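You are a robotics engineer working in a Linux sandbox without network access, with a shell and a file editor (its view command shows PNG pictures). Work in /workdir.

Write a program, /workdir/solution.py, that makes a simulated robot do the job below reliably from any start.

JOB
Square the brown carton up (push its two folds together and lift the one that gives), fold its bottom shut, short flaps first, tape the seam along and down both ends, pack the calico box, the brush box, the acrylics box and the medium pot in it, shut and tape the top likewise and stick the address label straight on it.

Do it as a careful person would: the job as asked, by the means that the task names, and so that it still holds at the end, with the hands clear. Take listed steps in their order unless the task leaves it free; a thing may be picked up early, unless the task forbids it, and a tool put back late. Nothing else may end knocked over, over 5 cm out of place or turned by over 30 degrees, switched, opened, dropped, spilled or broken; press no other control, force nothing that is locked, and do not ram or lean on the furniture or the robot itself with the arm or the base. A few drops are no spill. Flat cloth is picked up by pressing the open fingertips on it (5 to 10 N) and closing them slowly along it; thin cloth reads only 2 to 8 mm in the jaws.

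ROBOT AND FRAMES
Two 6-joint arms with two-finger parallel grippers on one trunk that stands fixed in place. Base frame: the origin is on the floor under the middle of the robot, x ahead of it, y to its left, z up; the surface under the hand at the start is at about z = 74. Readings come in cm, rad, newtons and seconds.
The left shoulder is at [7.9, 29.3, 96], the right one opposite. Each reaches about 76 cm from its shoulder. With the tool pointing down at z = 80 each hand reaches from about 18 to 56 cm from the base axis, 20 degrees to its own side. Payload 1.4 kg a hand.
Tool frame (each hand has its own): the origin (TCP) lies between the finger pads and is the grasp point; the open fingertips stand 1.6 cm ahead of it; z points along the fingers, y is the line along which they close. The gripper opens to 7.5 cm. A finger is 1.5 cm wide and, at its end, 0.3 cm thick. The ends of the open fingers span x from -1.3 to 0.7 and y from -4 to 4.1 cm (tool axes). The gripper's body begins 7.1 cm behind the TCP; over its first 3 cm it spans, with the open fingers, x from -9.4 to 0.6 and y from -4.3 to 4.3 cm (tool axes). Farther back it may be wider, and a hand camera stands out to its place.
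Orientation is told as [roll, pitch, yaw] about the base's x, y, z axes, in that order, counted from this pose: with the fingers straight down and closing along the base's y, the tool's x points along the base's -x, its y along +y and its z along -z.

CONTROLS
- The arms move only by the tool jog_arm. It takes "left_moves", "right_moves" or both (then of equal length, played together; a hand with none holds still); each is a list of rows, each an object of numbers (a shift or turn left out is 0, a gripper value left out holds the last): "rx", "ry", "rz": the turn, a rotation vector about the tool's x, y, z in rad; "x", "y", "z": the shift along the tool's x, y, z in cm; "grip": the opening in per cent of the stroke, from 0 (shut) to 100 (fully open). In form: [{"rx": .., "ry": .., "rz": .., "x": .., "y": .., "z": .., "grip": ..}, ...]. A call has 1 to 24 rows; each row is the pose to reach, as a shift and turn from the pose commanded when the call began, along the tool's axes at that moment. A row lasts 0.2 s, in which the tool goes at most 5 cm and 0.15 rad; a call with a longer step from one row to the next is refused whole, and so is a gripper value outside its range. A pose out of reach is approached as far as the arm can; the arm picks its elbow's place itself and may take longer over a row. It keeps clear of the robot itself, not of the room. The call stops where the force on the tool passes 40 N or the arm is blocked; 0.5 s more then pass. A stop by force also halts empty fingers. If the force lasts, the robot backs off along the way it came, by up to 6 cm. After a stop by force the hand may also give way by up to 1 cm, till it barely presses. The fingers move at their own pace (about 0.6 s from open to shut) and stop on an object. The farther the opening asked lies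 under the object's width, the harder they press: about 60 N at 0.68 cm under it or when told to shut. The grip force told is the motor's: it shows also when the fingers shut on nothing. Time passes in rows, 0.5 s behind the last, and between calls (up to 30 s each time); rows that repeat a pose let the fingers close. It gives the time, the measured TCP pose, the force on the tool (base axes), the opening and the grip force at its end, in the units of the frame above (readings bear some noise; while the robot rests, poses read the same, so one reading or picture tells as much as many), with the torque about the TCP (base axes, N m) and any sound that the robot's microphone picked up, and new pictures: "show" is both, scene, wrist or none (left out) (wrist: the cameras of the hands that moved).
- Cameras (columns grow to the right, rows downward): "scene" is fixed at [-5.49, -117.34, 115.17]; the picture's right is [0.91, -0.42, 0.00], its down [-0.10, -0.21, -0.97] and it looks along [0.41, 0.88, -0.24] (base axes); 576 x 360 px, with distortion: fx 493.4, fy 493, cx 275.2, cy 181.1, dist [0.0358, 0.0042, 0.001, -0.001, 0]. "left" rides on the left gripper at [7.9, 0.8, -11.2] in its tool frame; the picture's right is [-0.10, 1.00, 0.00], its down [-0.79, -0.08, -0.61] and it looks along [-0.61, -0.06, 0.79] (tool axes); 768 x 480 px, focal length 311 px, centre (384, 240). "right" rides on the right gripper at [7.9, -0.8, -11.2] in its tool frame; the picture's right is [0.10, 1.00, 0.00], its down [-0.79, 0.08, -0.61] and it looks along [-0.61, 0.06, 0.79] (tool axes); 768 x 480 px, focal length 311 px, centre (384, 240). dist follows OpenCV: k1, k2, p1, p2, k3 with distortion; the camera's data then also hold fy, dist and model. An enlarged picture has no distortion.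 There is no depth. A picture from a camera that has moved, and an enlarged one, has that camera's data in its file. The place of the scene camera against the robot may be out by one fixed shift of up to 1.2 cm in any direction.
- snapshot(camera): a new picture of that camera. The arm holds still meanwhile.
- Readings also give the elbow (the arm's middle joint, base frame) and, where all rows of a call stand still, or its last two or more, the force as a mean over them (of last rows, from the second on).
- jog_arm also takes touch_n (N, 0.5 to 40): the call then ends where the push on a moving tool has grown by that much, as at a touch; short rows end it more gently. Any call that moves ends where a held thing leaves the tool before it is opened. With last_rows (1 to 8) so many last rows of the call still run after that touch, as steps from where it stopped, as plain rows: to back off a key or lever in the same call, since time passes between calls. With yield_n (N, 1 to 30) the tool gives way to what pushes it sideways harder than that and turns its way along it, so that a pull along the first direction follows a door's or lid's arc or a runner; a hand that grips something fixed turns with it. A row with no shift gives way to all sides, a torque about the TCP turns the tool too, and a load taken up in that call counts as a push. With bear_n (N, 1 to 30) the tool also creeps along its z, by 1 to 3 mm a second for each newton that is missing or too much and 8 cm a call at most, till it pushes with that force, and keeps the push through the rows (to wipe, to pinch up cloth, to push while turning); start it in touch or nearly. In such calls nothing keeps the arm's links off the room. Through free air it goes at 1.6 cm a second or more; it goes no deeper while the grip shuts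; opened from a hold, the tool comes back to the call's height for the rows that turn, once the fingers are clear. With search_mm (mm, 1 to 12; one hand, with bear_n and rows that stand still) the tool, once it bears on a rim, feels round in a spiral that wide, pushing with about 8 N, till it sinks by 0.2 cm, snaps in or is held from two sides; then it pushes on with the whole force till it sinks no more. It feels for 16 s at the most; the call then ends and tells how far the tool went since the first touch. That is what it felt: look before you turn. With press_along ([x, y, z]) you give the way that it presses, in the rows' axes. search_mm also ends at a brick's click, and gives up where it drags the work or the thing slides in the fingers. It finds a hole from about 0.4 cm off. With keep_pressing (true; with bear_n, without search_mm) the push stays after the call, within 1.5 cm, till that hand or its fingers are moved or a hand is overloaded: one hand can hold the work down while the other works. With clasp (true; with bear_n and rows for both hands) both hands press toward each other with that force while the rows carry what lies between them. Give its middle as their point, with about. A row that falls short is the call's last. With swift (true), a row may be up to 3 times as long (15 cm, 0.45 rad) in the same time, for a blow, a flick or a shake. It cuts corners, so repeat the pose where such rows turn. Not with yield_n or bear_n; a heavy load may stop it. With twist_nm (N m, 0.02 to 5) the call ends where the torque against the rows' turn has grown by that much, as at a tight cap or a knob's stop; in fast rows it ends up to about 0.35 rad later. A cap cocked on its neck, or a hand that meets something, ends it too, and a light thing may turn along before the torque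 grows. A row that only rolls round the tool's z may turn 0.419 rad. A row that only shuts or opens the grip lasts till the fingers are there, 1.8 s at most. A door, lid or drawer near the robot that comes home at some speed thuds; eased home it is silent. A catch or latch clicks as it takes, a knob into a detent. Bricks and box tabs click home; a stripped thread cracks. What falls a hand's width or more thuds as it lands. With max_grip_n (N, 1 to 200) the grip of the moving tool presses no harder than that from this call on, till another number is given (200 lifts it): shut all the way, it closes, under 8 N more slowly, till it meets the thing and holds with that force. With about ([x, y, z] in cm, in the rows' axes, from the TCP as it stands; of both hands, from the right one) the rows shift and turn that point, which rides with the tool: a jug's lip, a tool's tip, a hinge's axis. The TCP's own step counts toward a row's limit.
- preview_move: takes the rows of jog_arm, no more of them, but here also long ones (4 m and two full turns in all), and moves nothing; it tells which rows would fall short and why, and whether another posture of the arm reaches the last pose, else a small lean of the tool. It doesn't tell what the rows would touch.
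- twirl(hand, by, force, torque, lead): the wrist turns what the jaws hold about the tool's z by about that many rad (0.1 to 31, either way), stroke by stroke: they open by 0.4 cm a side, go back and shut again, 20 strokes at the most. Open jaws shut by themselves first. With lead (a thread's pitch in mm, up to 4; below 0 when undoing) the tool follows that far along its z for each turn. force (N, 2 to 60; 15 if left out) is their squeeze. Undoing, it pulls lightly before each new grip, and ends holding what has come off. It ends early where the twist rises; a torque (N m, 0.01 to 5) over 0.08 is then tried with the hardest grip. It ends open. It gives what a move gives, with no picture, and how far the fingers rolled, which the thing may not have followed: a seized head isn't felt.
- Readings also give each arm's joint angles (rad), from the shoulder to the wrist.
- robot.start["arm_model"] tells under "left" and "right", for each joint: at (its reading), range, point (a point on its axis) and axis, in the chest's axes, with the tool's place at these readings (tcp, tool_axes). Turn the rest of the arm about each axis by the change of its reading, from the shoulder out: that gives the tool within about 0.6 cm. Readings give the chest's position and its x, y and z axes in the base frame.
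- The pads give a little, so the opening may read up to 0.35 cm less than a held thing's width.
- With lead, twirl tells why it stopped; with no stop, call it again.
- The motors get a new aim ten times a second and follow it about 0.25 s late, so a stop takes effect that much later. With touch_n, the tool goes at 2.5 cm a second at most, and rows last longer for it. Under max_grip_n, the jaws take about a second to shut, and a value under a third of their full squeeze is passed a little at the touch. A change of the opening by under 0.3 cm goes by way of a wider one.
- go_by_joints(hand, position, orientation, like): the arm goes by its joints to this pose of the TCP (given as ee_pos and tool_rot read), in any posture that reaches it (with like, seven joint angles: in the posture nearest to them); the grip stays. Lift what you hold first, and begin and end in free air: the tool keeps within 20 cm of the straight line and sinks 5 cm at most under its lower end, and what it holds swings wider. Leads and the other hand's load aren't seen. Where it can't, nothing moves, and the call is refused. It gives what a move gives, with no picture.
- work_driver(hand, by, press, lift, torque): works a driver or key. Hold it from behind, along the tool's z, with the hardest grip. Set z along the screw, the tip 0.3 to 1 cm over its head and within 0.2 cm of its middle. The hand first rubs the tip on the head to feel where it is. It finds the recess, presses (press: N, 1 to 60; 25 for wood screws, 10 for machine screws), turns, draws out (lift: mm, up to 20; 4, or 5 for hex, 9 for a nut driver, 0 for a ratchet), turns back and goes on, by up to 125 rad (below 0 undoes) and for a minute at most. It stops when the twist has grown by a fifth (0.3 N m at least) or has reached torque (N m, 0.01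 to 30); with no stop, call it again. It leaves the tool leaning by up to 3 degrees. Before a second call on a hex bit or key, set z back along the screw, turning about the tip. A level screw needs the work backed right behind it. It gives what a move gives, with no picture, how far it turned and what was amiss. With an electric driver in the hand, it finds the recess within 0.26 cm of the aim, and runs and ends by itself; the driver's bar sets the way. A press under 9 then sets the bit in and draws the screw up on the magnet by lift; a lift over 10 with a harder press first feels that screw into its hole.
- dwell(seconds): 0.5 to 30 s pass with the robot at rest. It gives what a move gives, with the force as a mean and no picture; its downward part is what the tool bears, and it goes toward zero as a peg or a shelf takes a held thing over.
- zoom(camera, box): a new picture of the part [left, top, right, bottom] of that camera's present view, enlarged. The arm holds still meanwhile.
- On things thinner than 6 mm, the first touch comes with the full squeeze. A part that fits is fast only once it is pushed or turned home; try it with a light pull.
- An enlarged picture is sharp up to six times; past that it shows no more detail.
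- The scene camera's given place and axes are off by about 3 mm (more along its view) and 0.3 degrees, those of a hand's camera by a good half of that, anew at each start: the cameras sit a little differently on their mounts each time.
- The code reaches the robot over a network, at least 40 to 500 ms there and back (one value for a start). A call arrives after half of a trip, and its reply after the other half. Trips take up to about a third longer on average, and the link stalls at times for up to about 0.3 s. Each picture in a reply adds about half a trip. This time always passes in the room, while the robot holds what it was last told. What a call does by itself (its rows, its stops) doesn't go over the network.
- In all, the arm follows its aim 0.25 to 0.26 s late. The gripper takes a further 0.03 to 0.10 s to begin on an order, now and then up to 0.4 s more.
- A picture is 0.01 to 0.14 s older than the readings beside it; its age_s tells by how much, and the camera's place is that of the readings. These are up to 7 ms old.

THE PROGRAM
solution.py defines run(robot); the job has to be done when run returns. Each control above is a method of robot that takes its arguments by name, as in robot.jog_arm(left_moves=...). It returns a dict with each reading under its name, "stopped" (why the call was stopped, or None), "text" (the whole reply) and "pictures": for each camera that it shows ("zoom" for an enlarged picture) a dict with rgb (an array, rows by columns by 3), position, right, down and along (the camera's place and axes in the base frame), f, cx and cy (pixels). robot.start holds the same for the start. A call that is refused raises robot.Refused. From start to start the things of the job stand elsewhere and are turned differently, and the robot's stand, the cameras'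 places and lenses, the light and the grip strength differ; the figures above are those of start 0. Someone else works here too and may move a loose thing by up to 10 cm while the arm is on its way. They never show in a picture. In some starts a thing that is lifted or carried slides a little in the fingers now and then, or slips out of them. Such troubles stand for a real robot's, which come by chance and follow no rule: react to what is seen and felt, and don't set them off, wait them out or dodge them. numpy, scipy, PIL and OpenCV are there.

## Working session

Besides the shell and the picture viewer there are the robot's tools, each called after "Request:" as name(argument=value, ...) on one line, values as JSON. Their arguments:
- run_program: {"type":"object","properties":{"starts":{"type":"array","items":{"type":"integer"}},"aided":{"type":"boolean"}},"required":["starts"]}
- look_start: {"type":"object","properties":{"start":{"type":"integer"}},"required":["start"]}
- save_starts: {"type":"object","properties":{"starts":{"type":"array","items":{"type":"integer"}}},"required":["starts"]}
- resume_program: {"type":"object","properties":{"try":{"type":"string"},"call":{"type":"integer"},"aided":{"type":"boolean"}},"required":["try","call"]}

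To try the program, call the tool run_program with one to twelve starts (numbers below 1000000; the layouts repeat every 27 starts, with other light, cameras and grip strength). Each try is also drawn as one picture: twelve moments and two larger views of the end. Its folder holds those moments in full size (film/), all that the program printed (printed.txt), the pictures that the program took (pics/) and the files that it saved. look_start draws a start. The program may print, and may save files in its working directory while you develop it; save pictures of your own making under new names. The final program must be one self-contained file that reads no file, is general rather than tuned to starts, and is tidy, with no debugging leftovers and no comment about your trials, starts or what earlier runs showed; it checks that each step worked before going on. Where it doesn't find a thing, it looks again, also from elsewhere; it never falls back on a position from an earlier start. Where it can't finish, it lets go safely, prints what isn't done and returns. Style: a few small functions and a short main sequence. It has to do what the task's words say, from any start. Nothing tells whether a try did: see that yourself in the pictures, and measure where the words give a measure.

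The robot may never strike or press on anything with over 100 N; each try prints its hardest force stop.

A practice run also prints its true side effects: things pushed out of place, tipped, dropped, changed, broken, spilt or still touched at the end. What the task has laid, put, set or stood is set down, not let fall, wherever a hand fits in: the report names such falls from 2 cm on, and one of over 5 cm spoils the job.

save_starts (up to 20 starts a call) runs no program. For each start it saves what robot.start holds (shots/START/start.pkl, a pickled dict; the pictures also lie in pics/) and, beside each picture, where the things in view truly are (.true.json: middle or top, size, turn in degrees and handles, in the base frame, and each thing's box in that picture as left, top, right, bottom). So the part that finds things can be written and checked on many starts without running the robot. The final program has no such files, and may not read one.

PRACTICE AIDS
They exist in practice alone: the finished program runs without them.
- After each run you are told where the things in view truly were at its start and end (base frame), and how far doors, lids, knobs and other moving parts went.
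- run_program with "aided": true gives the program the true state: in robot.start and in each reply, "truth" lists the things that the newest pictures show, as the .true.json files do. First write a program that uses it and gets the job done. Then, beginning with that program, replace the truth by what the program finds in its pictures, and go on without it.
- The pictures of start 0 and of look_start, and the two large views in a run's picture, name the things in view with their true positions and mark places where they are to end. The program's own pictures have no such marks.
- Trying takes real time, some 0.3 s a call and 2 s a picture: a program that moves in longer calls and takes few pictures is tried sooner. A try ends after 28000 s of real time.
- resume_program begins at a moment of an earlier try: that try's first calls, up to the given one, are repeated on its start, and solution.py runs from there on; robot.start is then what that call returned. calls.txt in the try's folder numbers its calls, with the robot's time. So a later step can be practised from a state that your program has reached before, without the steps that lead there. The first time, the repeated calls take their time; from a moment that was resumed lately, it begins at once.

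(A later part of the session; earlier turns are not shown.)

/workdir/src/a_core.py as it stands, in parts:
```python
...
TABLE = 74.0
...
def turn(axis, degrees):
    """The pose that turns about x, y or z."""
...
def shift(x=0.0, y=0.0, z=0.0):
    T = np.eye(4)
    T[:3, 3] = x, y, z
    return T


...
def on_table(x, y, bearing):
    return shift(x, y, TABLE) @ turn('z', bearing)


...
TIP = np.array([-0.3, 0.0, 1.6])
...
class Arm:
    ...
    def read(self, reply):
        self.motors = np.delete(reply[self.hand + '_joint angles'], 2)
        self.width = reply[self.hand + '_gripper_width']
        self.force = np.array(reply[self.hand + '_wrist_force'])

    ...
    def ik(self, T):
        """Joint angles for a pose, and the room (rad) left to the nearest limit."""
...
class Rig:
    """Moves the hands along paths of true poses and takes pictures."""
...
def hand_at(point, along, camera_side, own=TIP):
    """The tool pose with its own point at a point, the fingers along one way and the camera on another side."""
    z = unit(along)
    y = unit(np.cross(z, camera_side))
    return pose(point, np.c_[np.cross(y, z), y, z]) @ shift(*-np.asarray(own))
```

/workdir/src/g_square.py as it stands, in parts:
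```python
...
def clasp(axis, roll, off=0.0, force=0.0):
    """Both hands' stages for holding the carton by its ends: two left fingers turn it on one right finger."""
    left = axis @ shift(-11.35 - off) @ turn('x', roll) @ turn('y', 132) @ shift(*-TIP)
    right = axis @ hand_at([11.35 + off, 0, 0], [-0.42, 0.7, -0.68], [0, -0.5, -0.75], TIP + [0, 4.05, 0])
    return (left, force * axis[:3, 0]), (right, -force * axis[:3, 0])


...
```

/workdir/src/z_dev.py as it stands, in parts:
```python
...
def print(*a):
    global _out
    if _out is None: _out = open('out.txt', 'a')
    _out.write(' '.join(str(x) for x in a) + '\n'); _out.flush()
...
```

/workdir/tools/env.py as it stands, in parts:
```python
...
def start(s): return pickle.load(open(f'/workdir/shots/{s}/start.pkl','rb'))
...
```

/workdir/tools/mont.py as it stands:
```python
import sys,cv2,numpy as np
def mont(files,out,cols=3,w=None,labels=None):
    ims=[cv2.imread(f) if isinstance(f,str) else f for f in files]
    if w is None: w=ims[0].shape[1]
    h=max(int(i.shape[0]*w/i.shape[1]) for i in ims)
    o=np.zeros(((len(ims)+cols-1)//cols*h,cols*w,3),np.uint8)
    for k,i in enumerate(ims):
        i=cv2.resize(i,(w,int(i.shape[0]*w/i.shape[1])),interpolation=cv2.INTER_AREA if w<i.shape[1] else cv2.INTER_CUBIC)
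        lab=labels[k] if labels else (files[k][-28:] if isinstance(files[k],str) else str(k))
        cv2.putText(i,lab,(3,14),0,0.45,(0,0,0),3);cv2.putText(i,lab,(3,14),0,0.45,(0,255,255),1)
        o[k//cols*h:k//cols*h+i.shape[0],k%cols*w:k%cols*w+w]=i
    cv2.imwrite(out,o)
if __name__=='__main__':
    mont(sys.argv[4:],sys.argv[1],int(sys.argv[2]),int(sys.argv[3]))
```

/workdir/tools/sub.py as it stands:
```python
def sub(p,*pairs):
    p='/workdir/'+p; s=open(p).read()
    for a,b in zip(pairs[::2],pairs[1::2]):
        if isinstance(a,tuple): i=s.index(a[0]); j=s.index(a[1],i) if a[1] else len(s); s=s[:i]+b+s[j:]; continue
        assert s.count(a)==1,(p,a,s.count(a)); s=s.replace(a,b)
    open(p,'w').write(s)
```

```bash
cd /workdir && cat src/b_calib.py src/c_survey.py src/d_see.py; cat tools/sub.py
```

```text
# ---------------------------------------------------------------- pictures and calibration

class View:
    """A picture with the place of its camera."""

    def __init__(self, picture, arm=None):
        self.rgb, self.arm = picture['rgb'], arm
        self.K = np.array([[picture['f'], 0, picture['cx'] - 0.5],
                           [0, picture.get('fy', picture['f']), picture['cy'] - 0.5], [0, 0, 1]])
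        self.free = np.full(self.rgb.shape[:2], 255, np.uint8)
        if arm is None:
            self.T = pose(picture['position'], np.array([picture['right'], picture['down'], picture['along']]).T)
            if 'dist' in picture:
                self.rgb = cv2.undistort(self.rgb, self.K, np.array(picture['dist'], float))
        else:
            self.motors, self.grey = arm.joints - arm.offset, arm.grey
            self.T = arm.pose @ arm.camera
            self.mask_gripper(arm)

    def mask_gripper(self, arm):
        half = arm.width / 2
        finger = np.array([[x, half + y, z] for xs, ys, z in (((-1.5, 0.9), (-0.3, 0.7), 2.0),
                                                            ((-9.4, 1.0), (-0.3, 2.2), -6.5))
                           for x in xs for y in ys])
        body = [[x, y, z] for x in (-9.4, 1.0) for y in (-max(half + 2.2, 4.4), max(half + 2.2, 4.4))
                for z in (-6.6, -12)]
        for part in (finger, finger * [1, -1, 1], body):
            hull = cv2.convexHull(self.project(apply(arm.pose, part)).astype(np.int32))
            cv2.fillConvexPoly(self.free, hull, 0)

    def project(self, points):
        p = apply(inv(self.T), points) @ self.K.T
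        return p[..., :2] / np.maximum(p[..., 2:], 0.5)

    def rays(self, pixels):
        pixels = np.asarray(pixels, float)
        ones = np.ones(pixels.shape[:-1] + (1,))
        return np.concatenate([pixels, ones], -1) @ np.linalg.inv(self.K).T @ self.T[:3, :3].T

    def on_level(self, pixels, z):
        rays = self.rays(pixels)
        return self.T[:3, 3] + rays * (z - self.T[2, 3]) / np.minimum(rays[..., 2:], -1e-3)

    def flatten(self, frame, size, scale):
        """The picture as it lies in a frame's xy plane (columns x, rows y), and where it is valid."""
        H = self.K @ (inv(self.T) @ frame)[:3, [0, 1, 3]] / [scale, scale, 1]
        shape = int(size[0] * scale), int(size[1] * scale)
        flat = cv2.warpPerspective(self.rgb, H, shape, flags=cv2.WARP_INVERSE_MAP | cv2.INTER_LINEAR)
        valid = cv2.warpPerspective(self.free, H, shape, flags=cv2.WARP_INVERSE_MAP | cv2.INTER_NEAREST)
        rows, columns = np.ogrid[:shape[1], :shape[0]]
        valid[H[2, 0] * columns + H[2, 1] * rows + H[2, 2] < 1] = 0
        return flat, valid


def landmarks(view):
    """SIFT features of a picture, found in its view from above."""
    frame, scale = shift(10, -70, TABLE + 1.5), 8.0
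    flat, valid = view.flatten(frame, (80, 115), scale)
    keys, codes = cv2.SIFT_create(1200, contrastThreshold=0.015).detectAndCompute(
        flat[:, :, 1], cv2.erode(valid, np.ones((9, 9))))
    keep = [i for i, key in enumerate(keys) if key.size < 13]
    places = apply(frame, np.reshape([(*keys[i].pt, 0) for i in keep], (-1, 3)) / scale)
    return dict(places=places, pixels=view.project(places), codes=codes[keep] if keep else np.zeros((0, 128)),
                angles=np.array([keys[i].angle for i in keep]))


def match(a, b, K):
    """Index pairs of the features that two pictures share."""
    none = np.zeros((0, 2), int)
    if min(len(a['codes']), len(b['codes'])) < 15:
        return none
    d = (a['codes'] ** 2).sum(1)[:, None] + (b['codes'] ** 2).sum(1) - 2 * a['codes'] @ b['codes'].T
    d[np.abs(wrap(a['angles'][:, None] - b['angles'])) > 30] = 1e9
    for axis in (0, 1):
        d[np.abs(a['places'][:, axis, None] - b['places'][:, axis]) > 14] = 1e9
    i, j = np.arange(len(d)), d.argmin(1)
    good = (d[i, j] < 0.6 * np.partition(d, 1, axis=1)[:, 1]) & (d[i, j] < 260 ** 2) & (d.argmin(0)[j] == i)
    i, j = i[good], j[good]
    if len(i) < 12:
        return none
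    fits = cv2.findEssentialMat(a['pixels'][i], b['pixels'][j], K, cv2.RANSAC, 0.999, 1.0)[1]
    return none if fits is None or np.count_nonzero(fits) < 10 else np.c_[i, j][fits.ravel() > 0]


def tracks(views):
    """Features seen in three pictures or more: rough places, and (picture, feature, pixel) sightings."""
    marks = [landmarks(view) for view in views]
    first = np.cumsum([0] + [len(m['pixels']) for m in marks])
    links = np.concatenate([match(marks[a], marks[b], views[a].K) + first[[a, b]]
                            for a, b in itertools.combinations(range(len(views)), 2)])
    graph = sparse.coo_matrix((np.ones(len(links)), links.T), shape=(first[-1],) * 2)
    label = connected_components(graph, directed=False)[1]
    owner = np.repeat(np.arange(len(views)), np.diff(first))
    pixels, places = (np.concatenate([m[key] for m in marks]) for key in ('pixels', 'places'))
    groups = [np.flatnonzero(label == k) for k in np.flatnonzero(np.bincount(label) >= 3)]
    groups = [g for g in groups if len(set(owner[g])) == len(g)]
    if len(groups) < 30:
        raise Unfinished('the cameras show too little to calibrate the arms')
    seen = np.concatenate(groups)
    feature = np.repeat(np.arange(len(groups)), [len(g) for g in groups])
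    return np.array([places[g].mean(0) for g in groups]), owner[seen], feature, pixels[seen]


def error_prior(views):
    """Inverse covariance of each picture's six joint errors and three shifts.

    One arm's pictures share their zero errors, and these leave the fingertips within millimetres."""
    zero = np.diag(np.r_[np.radians([0.6, 0.5, 0.6, 2.3, 2.3, 2.5]), 0.17, 0.17, 0.2] ** 2)
    scatter = np.diag(np.r_[np.radians([0.17, 0.17, 0.17, 0.3, 0.3, 0.45]), 0.05, 0.05, 0.05] ** 2)
    covariance = np.kron(np.eye(len(views)), scatter)
    for arm in {view.arm for view in views}:
        T, points, axes = arm.chain(np.array([0.1, 0.5, 1.58, 1.08, 1.65, 0.4]))
        tie = np.eye(9)
        tie[6:, :6] = -np.cross(axes, T[:3, 3] - points).T
        own = [float(view.arm is arm) for view in views]
        covariance += np.kron(np.outer(own, own), tie @ zero @ tie.T)
    return np.linalg.inv(covariance)


def calibrate(views):
    """Bundle adjustment for the arms' zero errors; it also corrects the pictures' places."""
    X, picture, feature, pixels = tracks(views)
    K, prior, errors = views[0].K, error_prior(views), np.zeros((len(views), 9))
    for step in range(30):
        chains = [v.arm.chain(v.motors + e[:6]) for v, e in zip(views, errors)]
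        for view, chain, error in zip(views, chains, errors):
            view.T = shift(*error[6:]) @ chain[0] @ view.arm.camera
        T = np.array([v.T for v in views])[picture]
        points, axes = (np.array([c[k] for c in chains])[picture] for k in (1, 2))
        p = np.einsum('nji,nj->ni', T[:, :3, :3], X[feature] - T[:, :3, 3])
        miss = p[:, :2] / p[:, 2:] * K[0, 0] + K[:2, 2] - pixels
        weight = 1.5 / np.sqrt(1 + (miss ** 2).sum(1) / max(0.7, 40 * 0.75 ** step) ** 2)
        lens = np.concatenate([np.broadcast_to(np.eye(2), (len(p), 2, 2)), -p[:, :2, None] / p[:, 2:, None]], 2)
        JX = lens * (K[0, 0] * weight / p[:, 2])[:, None, None] @ T[:, :3, :3].transpose(0, 2, 1)
        Jq = np.concatenate([-JX @ np.cross(axes, X[feature][:, None] - points).transpose(0, 2, 1), -JX], 2)
        change, moved = schur_step(Jq, JX, miss * weight[:, None], picture, feature, prior, errors)
        errors, X = errors + change, X + np.clip(moved, -4, 4)
    for arm in {view.arm for view in views}:
        mean = np.mean([e for v, e in zip(views, errors) if v.arm is arm], axis=0)
        arm.offset, arm.drift, arm.goal = mean[:6], mean[6:], arm.goal + mean[:6]


def schur_step(Jq, JX, miss, picture, feature, prior, errors):
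    """One Gauss-Newton step for the pictures' errors and the features' places."""
    (n, k), m = errors.shape, feature.max() + 1
    U, V, W = np.zeros((n, k, n, k)), np.tile(np.eye(3) * 1e-3, (m, 1, 1)), np.zeros((m, n, k, 3))
    gq, gX = np.zeros((n, k)), np.zeros((m, 3))
    np.add.at(U, (picture, slice(None), picture), Jq.transpose(0, 2, 1) @ Jq)
    np.add.at(V, feature, JX.transpose(0, 2, 1) @ JX)
    np.add.at(W, (feature, picture), Jq.transpose(0, 2, 1) @ JX)
    np.add.at(gq, picture, np.einsum('nij,ni->nj', Jq, miss))
    np.add.at(gX, feature, np.einsum('nij,ni->nj', JX, miss))
    W, V = W.reshape(m, k * n, 3), np.linalg.inv(V)
    WV = W @ V
    S = U.reshape(k * n, k * n) + prior - np.tensordot(WV, W, ([0, 2], [0, 2]))
    change = -np.linalg.solve(S, gq.ravel() + prior @ errors.ravel() - np.einsum('mij,mj->i', WV, gX))
    return change.reshape(n, k), -np.einsum('mij,mj->mi', V, gX + change @ W)


SURVEY = {'left': [[0.21, -0.39, 2.58, 0.19, 1.08, 0.49], [-0.14, -0.49, 2.1, 1.19, 0.86, 0.14],
                   [0.91, -0.3, 1.88, 1.25, 2.25, 0.07], [1.14, -0.61, 2.64, 0.71, 2.29, -0.9],
                   [0.48, 0.34, 1.12, 1.43, 1.8, -1.06]],
          'right': [[0.4, 0.45, 1.16, 1.39, 1.44, 0.19], [0.94, -0.56, 2.48, 0.68, 2.34, 0.11],
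                    [-0.09, -1.0, 2.5, 1.01, 1.18, -1.67], [-0.35, -0.1, 2.27, 1.23, 0.59, -1.22],
                    [-0.27, 0.26, 1.86, 1.34, 1.0, -0.25]]}
OVERVIEW = {'left': [[40, 22, TABLE], [45, 4, TABLE]], 'right': [[50, -24, TABLE], [60, -52, TABLE]]}


def survey(rig):
    """Look at the table from several postures and calibrate the arms on these pictures."""
    views = [View(rig.robot.start['pictures'][hand], rig.arms[hand]) for hand in HANDS]
    postures = [SURVEY[hand] + [rig.arms[hand].vantage(point, 42) for point in OVERVIEW[hand]] for hand in HANDS]
    for left, right in zip(*postures):
        rig.swing(left, right, hold=4)
        views += [rig.look(hand) for hand in HANDS]
    calibrate(views)
    return views


# ---------------------------------------------------------------- finding shapes in pictures

TINTS = {'table': (-0.19, 0.18, 0.8), 'card': (0.15, -0.27, 0.7), 'tape': (0.36, -0.55, 0.6),
         'cream': (-0.04, -0.07, 1.15), 'red': (0.75, -0.1, 0.55), 'blue': (-0.52, 0.48, 0.4),
         'green': (-0.55, -0.3, 0.4), 'white': (-0.1, 0.12, 1.35), 'black': (-0.07, 0.09, 0.15),
         'grey': (0.01, -0.01, 0.15)}   # log red and blue over green, and log brightness, against the gripper


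def tint(rgb):
    return np.log(rgb + 4.0) @ np.array([[1, 0, 1 / 3], [-1, -1, 1 / 3], [0, 1, 1 / 3]])


def likeness(view, rgb, names):
    """How likely it is that pixels of a view have one of the named colours."""
    weights = np.array([1, 1, 0.25]) / 0.07
    known = np.array(list(TINTS.values())) * weights
    odds = (tint(rgb) - tint(view.grey)) * weights @ known.T - (known ** 2).sum(1) / 2
    odds = np.exp(odds - odds.max(-1, keepdims=True))
    return odds @ np.isin(list(TINTS), names) / odds.sum(-1)


def chart(views, names, frame, size, scale):
    """For each cell of a plane: in how many views it has a named colour, and in how many it is seen."""
    votes, seen = np.zeros((2, int(size[1] * scale), int(size[0] * scale)), np.float32)
    for view in views:
        flat, valid = view.flatten(frame, size, scale)
        votes[valid > 0] += likeness(view, flat[valid > 0], names)
        seen += valid > 0
    return votes, seen


def prism(outline, low, high):
    return np.array([[x, y, z] for z in (low, high) for x, y in outline], float)


def block(xs, ys, zs):
    return prism([(xs[0], ys[0]), (xs[1], ys[0]), (xs[1], ys[1]), (xs[0], ys[1])], *zs)


def drum(x, y, radius, zs):
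    return prism([(x, y) + radius * toward(a, 0)[:2] for a in range(0, 360, 20)], *zs)


def spot(views, names, slices, middle, reach, bearings):
    """The x, y and bearing at which level slices (height, outlines) best match a colour."""
    scale, half = 2, int(max(np.abs(o[:, :2]).max() for _, outlines in slices for o in outlines) * 1.3) + 3
    corner, size = np.subtract(middle[:2], reach + half), [2 * (reach + half)] * 2
    charts = [chart(views, names, shift(*corner, TABLE + z), size, scale) for z, _ in slices]
    charts = [(votes - 0.4 * seen) / (seen + 0.5) for votes, seen in charts]
    found = []
    for bearing in bearings:
        score = 0
        for evidence, (_, outlines) in zip(charts, slices):
            inside = np.zeros([2 * half * scale + 1] * 2, np.float32)
            for outline in outlines:
                cells = (apply(turn('z', bearing), outline)[:, :2] + half) * scale
                cv2.fillConvexPoly(inside, cv2.convexHull(cells.round().astype(np.int32)), 1)
            rim = cv2.dilate(inside, cv2.getStructuringElement(cv2.MORPH_ELLIPSE, (7, 7))) - inside
            score = score + cv2.matchTemplate(evidence, inside / inside.sum() - rim / rim.sum(), cv2.TM_CCORR)
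        _, best, _, cell = cv2.minMaxLoc(score)
        found.append((best, *corner + half + np.array(cell) / scale, bearing))
    return max(found)[1:]


def first_hit(solids, eye, rays):
    """How far along each ray it meets the first of some prisms."""
    nearest = np.full(len(rays), np.inf)
    for solid in solids:
        low, high = np.split(solid, 2)
        up = high[:1] - low[:1]
        normals = unit(np.r_[np.cross(np.roll(low, -1, 0) - low, up), up, -up])
        slopes = rays @ normals.T + 1e-12
        meets = (((np.r_[low, high[:1], low[:1]] - eye) * normals).sum(1) - 0.02) / slopes
        enter, leave = np.where(slopes < 0, meets, 0).max(1), np.where(slopes > 0, meets, np.inf).min(1)
        nearest = np.where(enter < leave, np.minimum(nearest, enter), nearest)
    return nearest


def edge_marks(solids, spacing):
    """Marks along the edges of prisms, as weights of their corners, and the like for the edges' directions."""
    corners, marks, along, first = np.concatenate(solids), [], [], 0
    pick = np.eye(len(corners))
    for n in (len(solid) // 2 for solid in solids):
        for i in range(n):
            for a, b in first + np.array([(i, (i + 1) % n), (n + i, n + (i + 1) % n), (i, n + i)][:2 + (n == 4)]):
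                count = round(np.linalg.norm(corners[a] - corners[b]) / spacing)
                marks += [pick[a] + (pick[b] - pick[a]) * (k + 0.5) / count for k in range(count)]
                along += [pick[b] - pick[a]] * count
        first += 2 * n
    return np.array(marks), np.array(along)


def edges_near(view, names, solids, points, along, span):
    """Which edge marks a view sees, their normals, which lie on the outline, and edge strength across them."""
    eye, pixels = view.T[:3, 3], view.project(points)
    normals = unit(view.project(points + 0.01 * along) - pixels + 1e-9)[:, ::-1] * [1, -1]
    ahead, behind = (np.isfinite(first_hit(solids, eye, view.rays(pixels + s * normals))) for s in (1.5, -1.5))
    normals[ahead] *= -1
    grid = (pixels[:, None] + normals[:, None] * np.arange(-span - 3, span + 4)[:, None]).astype(np.float32)
    rgb = cv2.remap(view.rgb, grid, None, cv2.INTER_LINEAR).astype(float)
    free = cv2.remap(view.free, grid, None, cv2.INTER_NEAREST) > 0
    seen = (first_hit(solids, eye, points - eye) > 1) & free[:, span] & free[:, span + 6]
    like, outline = likeness(view, rgb, names), ahead != behind
    step = np.linalg.norm(rgb[:, 4:-2] - rgb[:, 2:-4], axis=2) * free[:, 6:] * free[:, :-6]
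    peak = cv2.dilate(step, np.ones((1, 5)))
    sides = like[:, :-6] * np.where(outline[:, None], 1 - 0.8 * like[:, 6:], 0.5 * like[:, 6:])
    return seen, normals, outline, sides * (step / (peak + 1e-6)) ** 4 * np.tanh((peak / 20) ** 2)


def fit(views, names, shape, guess, spread, blur=1.0):
    """The parameters at which a shape's edges lie on those in the views, and the share of its outline that does."""
    values = np.array(guess, float)
    marks, along = edge_marks(shape(values), 0.5 if len(shape(values)) < 3 else 1.0)
    for width in np.geomspace(blur, 0.2, 9):
        solids = shape(values)
        corners = np.concatenate(solids)
        points = marks @ corners
        nudged = np.array([marks @ np.concatenate(shape(values + 0.01 * e)) for e in np.diag(spread)])
        normal, pull, support = np.eye(len(values)), (guess - values) / spread, []
        for view in views:
            scale = view.K[0, 0] / np.maximum(apply(inv(view.T), points)[:, 2:], 8)
            span = int(min(2.2 * width * np.median(scale), 40)) + 3
            seen, normals, outline, strength = edges_near(view, names, solids, points, along @ corners, span)
            offsets = np.arange(-span, span + 1) / scale
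            odds = strength * np.exp(-offsets ** 2 / (2 * (width ** 2 + scale ** -2))) * seen[:, None]
            trust = odds.sum(1) / (odds.sum(1) + 0.4)
            miss = (odds * offsets).sum(1) / (odds.sum(1) + 1e-9)
            J = ((view.project(nudged) - view.project(points)) * normals).sum(2).T / scale / 0.01
            normal += J.T * trust @ J / (1.5 * width) ** 2
            pull += J.T * trust @ miss / (1.5 * width) ** 2
            support += list(trust[seen & outline] > 0.4)
        values += 1.3 * np.linalg.solve(normal, pull) * spread
    return values, sum(support) / (len(support) + 8)
def sub(p,*pairs):
    p='/workdir/'+p; s=open(p).read()
    for a,b in zip(pairs[::2],pairs[1::2]):
        if isinstance(a,tuple): i=s.index(a[0]); j=s.index(a[1],i) if a[1] else len(s); s=s[:i]+b+s[j:]; continue
        assert s.count(a)==1,(p,a,s.count(a)); s=s.replace(a,b)
    open(p,'w').write(s)
```

```bash
cd /workdir && python3 - <<'E'
exec(open('tools/sub.py').read())
sub('src/g_square.py',("    left = axis @ shift(-11.35 - off)","    return (left, force"),'''    low = np.interp(axis[2, 3] - TABLE, [6.5, 11], [1, 0])
    left = axis @ shift(-11.35 - off) @ turn('x', roll) @ turn('y', 120 + 12 * low) @ shift(*-TIP)
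    right = axis @ hand_at([11.35 + off, 0, 0], [-0.42, 0.75, -0.5 - 0.22 * low], [0, -0.5, -0.75], TIP + [0, 4.05, 0])
''')
E
./go end runs/061_start0/ck_square.pkl
```

```text
06:07:52
## dry resume
EXC Unfinished('the right hand cannot reach [ 60. -28.  86.]') experiment:1533 > steps:1532 > <lambda>:1525 > turn_carton:1113 > quarter_turn:1104 > move:323
end 67 calls 15 s real 1 cpu 1
```

```bash
cd /workdir && cat tools/env.py; cat > tmp/t1.py <<'E'
exec(open('/workdir/tools/env.py').read())
E
cat tools/t_plan.py; cat runs/061_start0/out.txt; cat runs/060_start0/out.txt
```

```text
import glob,os,pickle,sys,json
os.environ['OPENBLAS_NUM_THREADS']='1'
for f in sorted(glob.glob('/workdir/src/[a-y]_*.py')): exec(compile(open(f).read(),f,'exec'))
np.set_printoptions(precision=2,suppress=True,linewidth=220)
sys.path.insert(0,'/workdir/tools')
from mont import mont
def load(f):
    d=pickle.load(open(f,'rb')); v=View.__new__(View); v.__dict__.update(d)
    v.rgb=cv2.imdecode(d['rgb'],1); v.free=cv2.imdecode(d['free'],0); v.name=f; return v
def start(s): return pickle.load(open(f'/workdir/shots/{s}/start.pkl','rb'))
def truth0(s):
    T={}
    for c in ['scene','left','right']:
        for t in json.load(open(f'/workdir/shots/{s}/pics/000_{c}.true.json'))['things']: T[t['name'].replace('brown carton ','')]=t
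    return T
def draw_box(im,v,T,size,col=(0,255,0),k=1):
    P=np.array([[a,b,c] for a in(-1,1) for b in(-1,1) for c in(-1,1)])*np.array(size)/2; uv=((v.project(apply(T,P))+.5)*k-.5)
    for i in range(8):
        for b in(1,2,4):
            if not i&b: cv2.line(im,tuple((uv[i]*16).astype(int).tolist()),tuple((uv[i|b]*16).astype(int).tolist()),col,1,cv2.LINE_AA,4)
def draw_line(im,v,P,col=(0,255,0),closed=False,k=1):
    cv2.polylines(im,[(((v.project(P)+.5)*k-.5)*16).astype(np.int32)],closed,col,1,cv2.LINE_AA,4)

def survey_views(d):
    V=[load(f) for f in sorted(glob.glob(d+'/v/*_sv*.pkl'))]
    for v in V: v.grey=np.median(V[HANDS.index(v.hand)].rgb[380:450,250:500],axis=(0,1))
    return V,pickle.load(open(d+'/ck_cal.pkl','rb'))['truth']
# offline: Bench from saved survey views; plan the room
exec(open('/workdir/tools/env.py').read())
import time
ims=[]
for d in sorted(glob.glob('runs/059_*')):
    V,T=survey_views(d); ck=pickle.load(open(d+'/ck_cal.pkl','rb'))
    class R: start=ck['start']
    rig=Rig(R); survey=lambda r:V
    for h in HANDS: rig.arms[h].__dict__.update(ck['arms'][h])
    Bench.locate=lambda s,t:print('locate',t.name)
    t0=time.process_time(); b=Bench(rig); o=d[14:]+f' {time.process_time()-t0:.1f}s '
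    k=3; im=cv2.resize(cv2.cvtColor(b.bare.T[::-1,::-1]*100+155,8),None,fx=k,fy=k,interpolation=0)
    def dr(th,c,v=None):
        for s in th.bulk():
            P=apply(on_table(*(th.values[:3] if v is None else v)),s); cv2.polylines(im,[cv2.convexHull((np.c_[59.5-P[:,1],99.5-P[:,0]]*k).astype(np.int32))],True,c,1)
    for th in b.things: dr(th,(0,0,0))
    def carry(bench,th,places):
        global o
        t0=time.process_time(); arm,g,p=bench.plan(th,places()); th.values=p; dr(th,(0,0,255)); o+=f'{th.name[:3]} {arm.hand} {g[0,3]:.0f} lean {np.degrees(np.arccos(-g[2,2])):.0f} {time.process_time()-t0:.1f}s; '
    try:
        f,s=make_room(b); dr(b.carton,(255,0,0),f); dr(Thing('',[],[block((-11.3,11.3),(-7.8,7.8),(0,1))]),(0,160,0),s); print(o,f,s)
    except Unfinished as e: print(o,e)
    ims.append(im)
mont(ims,'tmp/a.png',4)
[43] folds l d-.6,-.7,.1 F-4,11,3 r d.2,-.3,.1 F2,-12,4 | C47.6,-15.7,74.2 y-81 t0 W2
37.310195013393425
[44] 19N l d-.7,-.7,-.1 F-4,13,14 r d.2,.1,.1 F5,-20,1 | C47.6,-15.6,74.2 y-82 t0 W2
   [45] !! stopped in row 2 (right hand): the arm was blocked (hand on something outside); the commanded pose is now the measured one
[45] 8 l d.0,.0,.0 F-1,3,1 r d.0,.0,.0 F0,-3,-0 | C47.5,-15.6,74.2 y-82 t0 W8
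   [46] !! stopped in row 6 (right hand): the arm was blocked (hand on something outside); the commanded pose is now the measured one
[46] 20 l d.0,.0,.0 F-1,2,4 r d.0,.0,.0 F0,-2,0 | C47.7,-15.6,74.2 y-81 t0 W25
[47] 45 l d-.9,-.6,-.2 F-1,4,14 r d.4,1.2,1.6 F0,-9,7 | C47.7,-15.7,74.2 y-81 t0 W53
33.84606498893435
[48] 95 l d-.7,-.8,.0 F1,1,9 r d-.2,.9,-.1 F3,-3,1 | C47.4,-15.9,74.6 y-82 t1 W102
[50] back l d-.9,-.9,-.2 F-2,0,13 r d0,.8,0 F0,-1,1 | C47.7,-15.7,74.2 y-81 t0 W48
[53] find carton  s0.94 48.2,-21.2,-80.0,39.9  err -.4,.2,.7,-.3 
== checkpoint open at call 53, 113 s, real 47
[55] pin l d-.1,-.3,0 F-1,-1,17 | C48.0,-15.7,74.2 y-82 t0 W39
[57] over l d-.1,-.3,0 F-2,-0,15 r d.3,-1.4,2.0 F-1,-9,16 | C48.0,-15.7,74.2 y-82 t0 W135
[60] back l d-.1,-.2,-.1 F-1,-1,16 r d-.3,.3,-.1 F-3,1,0 | C48.0,-15.6,74.2 y-81 t0 W92
[63] find carton  s0.93 47.6,-15.0,-80.9,92.4 1,-1,-1,-0 err -.4,.3,.4,.2 92
== checkpoint square at call 63, 152 s, real 113
end 63 calls 152 s real 113 cpu 6
[21] find carton  s0.97 [50.8, -23.3, -97.3, 1.9] err [-0.3, -0.0, 0.0, -0.1]  1.6s
[21] find tape gun  s0.76 [65.6, -48.2, 4.6] err [-0.5, 0.3, 1.6]  1.3s
[21] find address label  s0.92 [61.1, 11.4, -9.2] err [-0.4, 0.1, -0.2]  0.3s
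[21] find calico box  s0.97 [40.6, 2.1, 14.4] err [-0.2, 0.1, 0.4]  0.4s
[21] find brush box  s0.92 [42.5, 11.3, 22.0] err [-0.2, 0.0, 0.0]  0.4s
[21] find acrylics box  s0.91 [30.3, 20.4, -3.9] err [-0.2, -0.0, 0.1]  0.3s
[21] find medium pot  s0.71 [57.8, 25.1, -0.5] err [-0.3, -0.0, 2.5]  0.2s
== checkpoint cal at call 21, 29 s, real 68
[24] find calico box  s0.95 [40.4, 1.9, 13.0] err [-0.4, -0.1, -1.0]  0.1s
[ 47.5 -23.5 -78. ] [ 46.5 -15.5 -43. ]
== checkpoint room at call 32, 60 s, real 112
[34] find carton  s0.92 [51.0, -23.3, -96.7, 2.0] err [-0.1, 0.0, 0.7, -0.0]  0.4s
[37 73s] folds | l [51.2 -4.4 76. ] d[-0.4 -0.4  0.3] a[-0.1  0.5 -0.6] F[-1.  7.  0.] w0.0 | r [ 47.  -42.   75.8] d[-0.2 -0.4  0. ] a[-0.5  0.6 -0.6] F[  0. -10.   4.] w0.0 | C[52.0, -16.0, 74.2] y-97 t0 W 2 178 2 B l0 r-0 f0 b0 T l0 r-0 f0? b0?
[38 77s] slid | l [43.5 -4.6 75.9] d[1.6 0.5 0.2] a[ 0.6 -1.8  0.9] F[1. 4. 2.] w0.0 | r [ 49.4 -41.9  75.8] d[-0.3  0.2  0. ] a[0.2 0.9 0.8] F[-2. -7.  1.] w0.0 | C[47.5, -15.4, 74.2] y-82 t0 W 2 178 2 B l0 r-0 f0 b0 T l0 r-0 f0? b0?
[41] find carton  s0.91 [48.7, -22.9, -81.1, 2.0] err [0.1, 0.0, 0.6, -0.0]  0.4s
== checkpoint slid at call 41, 83 s, real 147
[44 91s] folds | l [45.2 -7.6 77.6] d[ 1.1 -3.4  1.9] a[-7.  -3.7 -1.3] F[-1.  1.  1.] w0.0 | r [ 49.8 -40.7  75.8] d[-0.1  0.9 -0. ] a[1.5 0.2 0.4] F[ 2. -5.  1.] w0.0 | C[47.6, -14.3, 74.2] y-82 t0 W 2 178 2 B l0 r-0 f0 b0? T l0 r-0 f0 b0?
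[45 95s] 20N | l [44.4 -7.1 76.4] d[ 0.4 -2.9  0.7] a[-6.  -1.8 -1.4] F[-2.  8. 10.] w0.0 | r [ 49.6 -39.2  75.8] d[-0.3  2.4  0. ] a[4.5 0.8 1.1] F[  4. -17.   4.] w0.0 | C[47.6, -13.2, 74.2] y-83 t0 W 2 178 2 B l0 r-0 f0 b0? T l0 r-0 f0 b0?
[46 96s] 6 | l [ 43.7 -10.7  77.2] d[-0.4 -6.5  1.5] a[-12.4  -3.1  -4.6] F[-2.  1.  0.] w0.0 | r [ 44.2 -27.6  76.6] d[-5.7 14.  -0.1] a[24.9 13.6  5.4] F[ 1.  0. -0.] w0.0 | C[45.1, -0.8, 74.2] y-89 t0 W 2 178 2 B l0? r0 f0 b0 T l0? r-0 f0 b0
[47 98s] 20 | l [ 43.6 -10.7  77. ] d[-0.5 -6.5  1.3] a[-12.4  -2.5  -3.4] F[-1. -1.  2.] w0.0 | r [ 44.5 -28.7  79.1] d[-5.3 12.  -1.3] a[21.7 13.3  4.2] F[-1.  0. -2.] w0.0 | C[45.1, -0.8, 74.2] y-89 t0 W 2 178 2 B l0? r0 f0 b0 T l0? r-0 f0 b0
[49 100s] 45 | l [ 43.8 -10.   76.8] d[-0.3 -5.8  1.1] a[-11.6  -1.6  -2.6] F[-2. -5.  8.] w0.0 | r [ 46.6 -31.2  84.3] d[-2.7  6.1 -1.5] a[11.7  7.   2.5] F[-0.  0. -1.] w0.0 | C[45.2, -0.2, 74.2] y-88 t0 W 2 178 2 B l0? r0 f0 b0 T l0? r-0 f0 b0
[50 104s] 95 | l [44.2 -5.8 76.6] d[ 0.1 -2.1  1.1] a[-4.9 -1.4 -0.4] F[ 1. -5.  8.] w0.0 | r [ 46.4 -23.3  89.4] d[-1.   2.2 -0.8] a[4.1 2.8 0.9] F[ 3.  0. -1.] w0.0 | C[45.5, 3.7, 74.2] y-88 t0 W 2 178 2 B l0? r0 f0 b0 T l0? r-0 f0 b0
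[52 107s] back | l [44.2 -6.2 76.7] d[ 0.1 -2.   1. ] a[-4.2 -0.7 -1.9] F[-3. -1. 13.] w0.0 | r [ 49.3 -37.7  84.6] d[-0.1  0.4 -0.2] a[1.8 0.  0.5] F[-0.  0. -0.] w0.0 | C[45.5, 3.8, 74.2] y-87 t0 W 2 178 2 B l0? r0 f0 b0 T l0? r-0 f0 b0
[55] find carton FAILED s0.30 [48.4, -21.2, -81.1, 40.0] err [2.6, -17.5, 6.6, 38.0]  2.3s
[57] find carton  s0.97 [45.5, -4.0, -87.0, 2.7] err [-0.4, -0.3, 0.6, 0.7]  3.7s
[61 135s] folds | l [44.7 14.8 78.8] d[ 1.9 -0.3  3.1] a[-1.5 -3.5 -0. ] F[-8. 14. 23.] w0.0 | r [ 44.4 -24.6  75.8] d[-0.4 -1.8  0. ] a[-2.7  1.5 -0.1] F[ -2. -12.   3.] w0.0 | C[45.5, 3.8, 74.2] y-87 t0? W 2 178 2 B l-0 r0 f0 b0 T l0 r-0 f0? b0
[62 139s] 20N | l [44.5 14.7 78.3] d[ 1.7 -0.4  2.6] a[-1.5 -3.1 -0.2] F[-7. 19. 32.] w0.0 | r [ 44.5 -24.2  75.8] d[-0.2 -1.4  0. ] a[-2.   1.2  0.2] F[ -2. -24.  -0.] w0.0 | C[45.5, 3.8, 74.2] y-87 t0? W 2 178 2 B l-0 r0 f0 b0 T l0 r-0 f0? b0
   [63] !! stopped in row 4 (left hand): the force on the tool passed its limit at 40 N (the readings are from after the stop); the commanded pose is now the measured one
[63 140s] 6 | l [43.8 10.2 76.5] d[0. 0. 0.] a[0. 0. 0.] F[-1.  3.  5.] w0.0 | r [ 43.7 -16.2  76.3] d[0. 0. 0.] a[0. 0. 0.] F[-1.  1. -0.] w0.0 | C[45.5, 3.8, 74.2] y-87 t0? W 2 178 2 B l0 r0 f0 b-0 T l-0 r0 f0 b0?
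[64 144s] 20 | l [43.7 10.  76.6] d[ 0.9 -5.1  0.9] a[-8.8 -3.6 -3.8] F[ 4. -1.  5.] w0.0 | r [ 44.2 -11.5  81.1] d[-0.5 10.3  0.7] a[21.4 -0.   7.7] F[ 0.  0. -1.] w0.0 | C[45.5, 3.8, 74.2] y-87 t0? W 2 178 2 B l0 r0 f0 b-0 T l-0 r0 f0 b0?
[66 146s] 45 | l [43.6 10.4 76.6] d[ 0.8 -4.6  0.8] a[-8.4 -3.3 -3.5] F[ 4. -4.  6.] w0.0 | r [ 44.3 -13.   85.5] d[-0.2  5.4 -0.4] a[11.5 -0.1  3. ] F[-1. -0. -2.] w0.0 | C[45.5, 3.8, 74.2] y-87 t0? W 2 178 2 B l0 r0 f0 b-0 T l-0 r0 f0 b0?
[67 150s] 95 | l [43.1 12.6 76.2] d[ 0.2 -3.   0.7] a[-4.8 -2.3 -2.8] F[ 1. -5. 11.] w0.0 | r [43.8 -4.4 89.5] d[-0.1  2.  -0.7] a[ 4.7 -0.3  0.8] F[-3. -2. -2.] w0.0 | C[45.5, 3.8, 74.2] y-87 t0? W 2 178 2 B l0 r0 f0 b-0 T l-0 r0? f0 b-0
[69 153s] back | l [43.1 12.  76.6] d[ 0.3 -3.1  0.8] a[-4.7 -0.7 -0.7] F[-0. -3.  9.] w0.0 | r [ 45.  -19.4  84.6] d[ 0.5 -0.1 -0.3] a[ 2.2 -0.7  0.9] F[3. 1. 0.] w0.0 | C[45.5, 3.8, 74.2] y-87 t0? W 2 178 2 B l0 r0 f0 b-0 T l-0 r0 f0 b-0?
[72] find carton  s0.92 [45.9, 4.2, -90.7, 2.4] err [0.2, -0.0, 0.4, 0.4]  2.3s
[75 169s] folds | l [43.8 24.8 75.5] d[-0.7  1.4 -0.2] a[2.2 1.3 0.2] F[-1. 12.  8.] w0.0 | r [ 43.9 -12.9  76.1] d[-0.1  1.5  0.3] a[ 3.2  0.3 -0.1] F[-2. -5.  0.] w0.0 | C[45.5, 3.8, 74.2] y-87 t0? W 2 178 2 B l0 r0 f0 b-0 T l-0 r0 f0? b-0
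[76 173s] 20N | l [43.7 24.6 75.4] d[-0.7  1.2 -0.3] a[ 2.2  1.3 -0.1] F[-1. 18. 16.] w0.0 | r [ 44.  -12.5  76.1] d[0.1 2.  0.3] a[4.  0.  0.1] F[ -0. -19.   0.] w0.0 | C[45.5, 3.8, 74.2] y-87 t0? W 2 178 2 B l0 r0 f0 b-0 T l-0 r0 f0? b-0
   [77] !! stopped in row 4 (right hand): the arm was blocked (hand on something outside); the commanded pose is now the measured one
[77 175s] 6 | l [43.8 24.5 75.5] d[0. 0. 0.] a[0. 0. 0.] F[-1.  4.  5.] w0.0 | r [ 43.9 -12.4  77. ] d[0. 0. 0.] a[0. 0. 0.] F[-1. -2. -1.] w0.0 | C[45.5, 3.8, 74.2] y-87 t0? W 2 178 2 B l0 r0 f0 b-0 T l-0 r0 f0? b-0
[78 178s] 20 | l [43.7 24.6 75.4] d[-0.7  1.2 -0.3] a[2.3 1.5 0.1] F[-3. 16. 16.] w0.0 | r [ 44.  -12.2  80. ] d[ 0.   1.4 -0.4] a[3.4 0.3 2.9] F[ -0. -19.   0.] w0.0 | C[45.5, 3.8, 74.2] y-87 t0? W 2 178 2 B l0 r0 f0 b-0 T l-0 r0 f0? b-0
[80 181s] 45 | l [43.7 24.9 75.3] d[-0.7  1.5 -0.4] a[2.6 1.5 0.3] F[-2.  9. 17.] w0.0 | r [ 43.8 -11.3  85.5] d[-0.2 -1.2 -0.3] a[-1.9  0.9  0.5] F[ -3. -15.   2.] w0.0 | C[45.5, 3.8, 74.2] y-87 t0? W 2 178 2 B l0 r0 f0 b-0 T l-0 r0 f0? b-0
[81 184s] 95 | l [43.7 25.3 75.3] d[-0.7  1.4 -0.3] a[1.9 2.7 1.3] F[-2.  7. 15.] w0.0 | r [44.5 -8.3 91.7] d[  0.5 -10.1   1.6] a[-19.1   1.3  -1.7] F[ -1. -21.   9.] w0.0 | C[45.5, 3.8, 74.2] y-87 t0? W 2 178 2 B l0 r0 f0 b-0 T l-0 r0 f0? b-0
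[83 188s] back | l [43.8 24.7 75.5] d[-0.6  1.3 -0.2] a[3.1 1.1 1.2] F[ 1.  3. 14.] w0.0 | r [ 43.8 -11.7  84.3] d[-0.2 -0.8 -0.5] a[-0.7  1.1  0.3] F[ 2. -0.  0.] w0.0 | C[46.1, 13.6, 76.6] y-91 t13 W 2 178 2 B l0 r0 f0 b-0 T l-0 r0 f0? b-0?
[86] find carton  s0.93 [46.0, 3.7, -90.1, 2.7] err [-0.2, -0.4, 0.1, 0.7]  2.1s
Traceback (most recent call last):
  File "solution.py", line 1180, in run
    experiment(rig, G['S'])
    ~~~~~~~~~~^^^^^^^^^^^^^
  File "solution.py", line 1224, in experiment
    square_up(b,S['flat']); checkpoint('square')
    ~~~~~~~~~^^^^^^^^^^^^^
  File "solution.py", line 1059, in square_up
    raise Unfinished('the carton did not open')
<run_path>.Unfinished: the carton did not open

end 86 calls 195 s real 371 cpu 28
```

```bash
cd /workdir && cat > tmp/t1.py <<'E'
exec(open('/workdir/tools/env.py').read())
class R: start=start(0)
rig=Rig(R)
for place in [(45,-17,-43),(46.5,-15.5,-43),(48,-14,-43),(46.5,-15.5,-48),(44,-15,-43),(47.6,-15,-81)]:
    o=str(place)
    for z in (6.65,7.85,12.4,16.5):
        a=on_table(*place)@shift(z=z); o+=f' | z{z}'
        for r in (45,-45):
            o+=f' {rig.left.ik(clasp(a,r)[0][0])[1]:.2f}'
        o+=f' R{rig.right.ik(clasp(a,r)[1][0])[1]:.2f}'
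    print(o, rig.right.ik(clasp(a,r)[1][0])[0])
E
python3 tmp/t1.py
```

```text
(45, -17, -43) | z6.65 0.69 0.89 R0.59 | z7.85 0.71 0.82 R0.57 | z12.4 0.78 0.71 R0.46 | z16.5 0.78 0.79 R0.32 [-0.2   0.99  0.87  1.22  0.53 -1.22]
(46.5, -15.5, -43) | z6.65 0.72 0.92 R0.58 | z7.85 0.75 0.84 R0.57 | z12.4 0.82 0.72 R0.48 | z16.5 0.82 0.80 R0.33 [-0.16  1.04  0.77  1.21  0.53 -1.15]
(48, -14, -43) | z6.65 0.76 0.89 R0.51 | z7.85 0.79 0.88 R0.51 | z12.4 0.85 0.75 R0.48 | z16.5 0.87 0.82 R0.32 [-0.13  1.11  0.63  1.22  0.54 -1.08]
(46.5, -15.5, -48) | z6.65 0.82 0.83 R0.68 | z7.85 0.85 0.86 R0.63 | z12.4 0.80 0.79 R0.51 | z16.5 0.87 0.86 R0.51 [-0.19  0.88  1.07  0.96  0.54 -1.02]
(44, -15, -43) | z6.65 0.69 0.83 R0.67 | z7.85 0.71 0.77 R0.62 | z12.4 0.77 0.67 R0.50 | z16.5 0.77 0.70 R0.47 [-0.16  0.88  1.06  1.07  0.53 -1.14]
(47.6, -15, -81) | z6.65 0.73 0.22 R0.90 | z7.85 0.70 0.42 R0.87 | z12.4 0.71 0.36 R0.78 | z16.5 0.81 0.36 R0.78 [-0.25  0.31  2.09 -0.06  0.81 -0.31]
```

```bash
cd /workdir && python3 tools/t_plan.py
```

```text
0 3.8s cal left -0 lean 0 1.3s;  [ 47.5 -23.5 -78. ] [ 46.5 -15.5 -43. ]
1 3.9s cal right -0 lean 0 0.3s;  [ 47.5 -23.5 -78. ] [ 45. -17. -43.]
10 4.3s cal left 4 lean 20 0.5s; bru left -0 lean 0 1.1s;  [ 44.5 -23.5 -78. ] [ 45. -17. -43.]
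14 3.5s cal right -5 lean 0 0.4s;  [ 47.5 -23.5 -78. ] [ 45. -17. -43.]
17 3.7s cal right -0 lean 0 0.2s;  [ 47.5 -25.  -84. ] [ 46.5 -15.5 -43. ]
19 4.1s cal left -1 lean 20 0.2s; bru left -1 lean 20 1.1s;  [  38.5  -17.5 -102. ] [ 42. -14. -43.]
21 3.7s cal right -1 lean 10 0.2s; bru left 0 lean 0 0.4s;  [ 46.  -26.5 -78. ] [ 45. -17. -43.]
26 3.4s cal left -1 lean 20 1.0s;  [ 47.5 -23.5 -84. ] [ 45. -17. -43.]
4 4.2s cal right -1 lean 10 0.2s; bru left -0 lean 0 0.5s;  [ 46. -22. -78.] [ 45. -17. -43.]
6 4.2s cal left -6 lean 20 1.0s; bru left -0 lean 0 0.2s;  [ 47.5 -23.5 -78. ] [ 49.5 -17.  -43. ]
```

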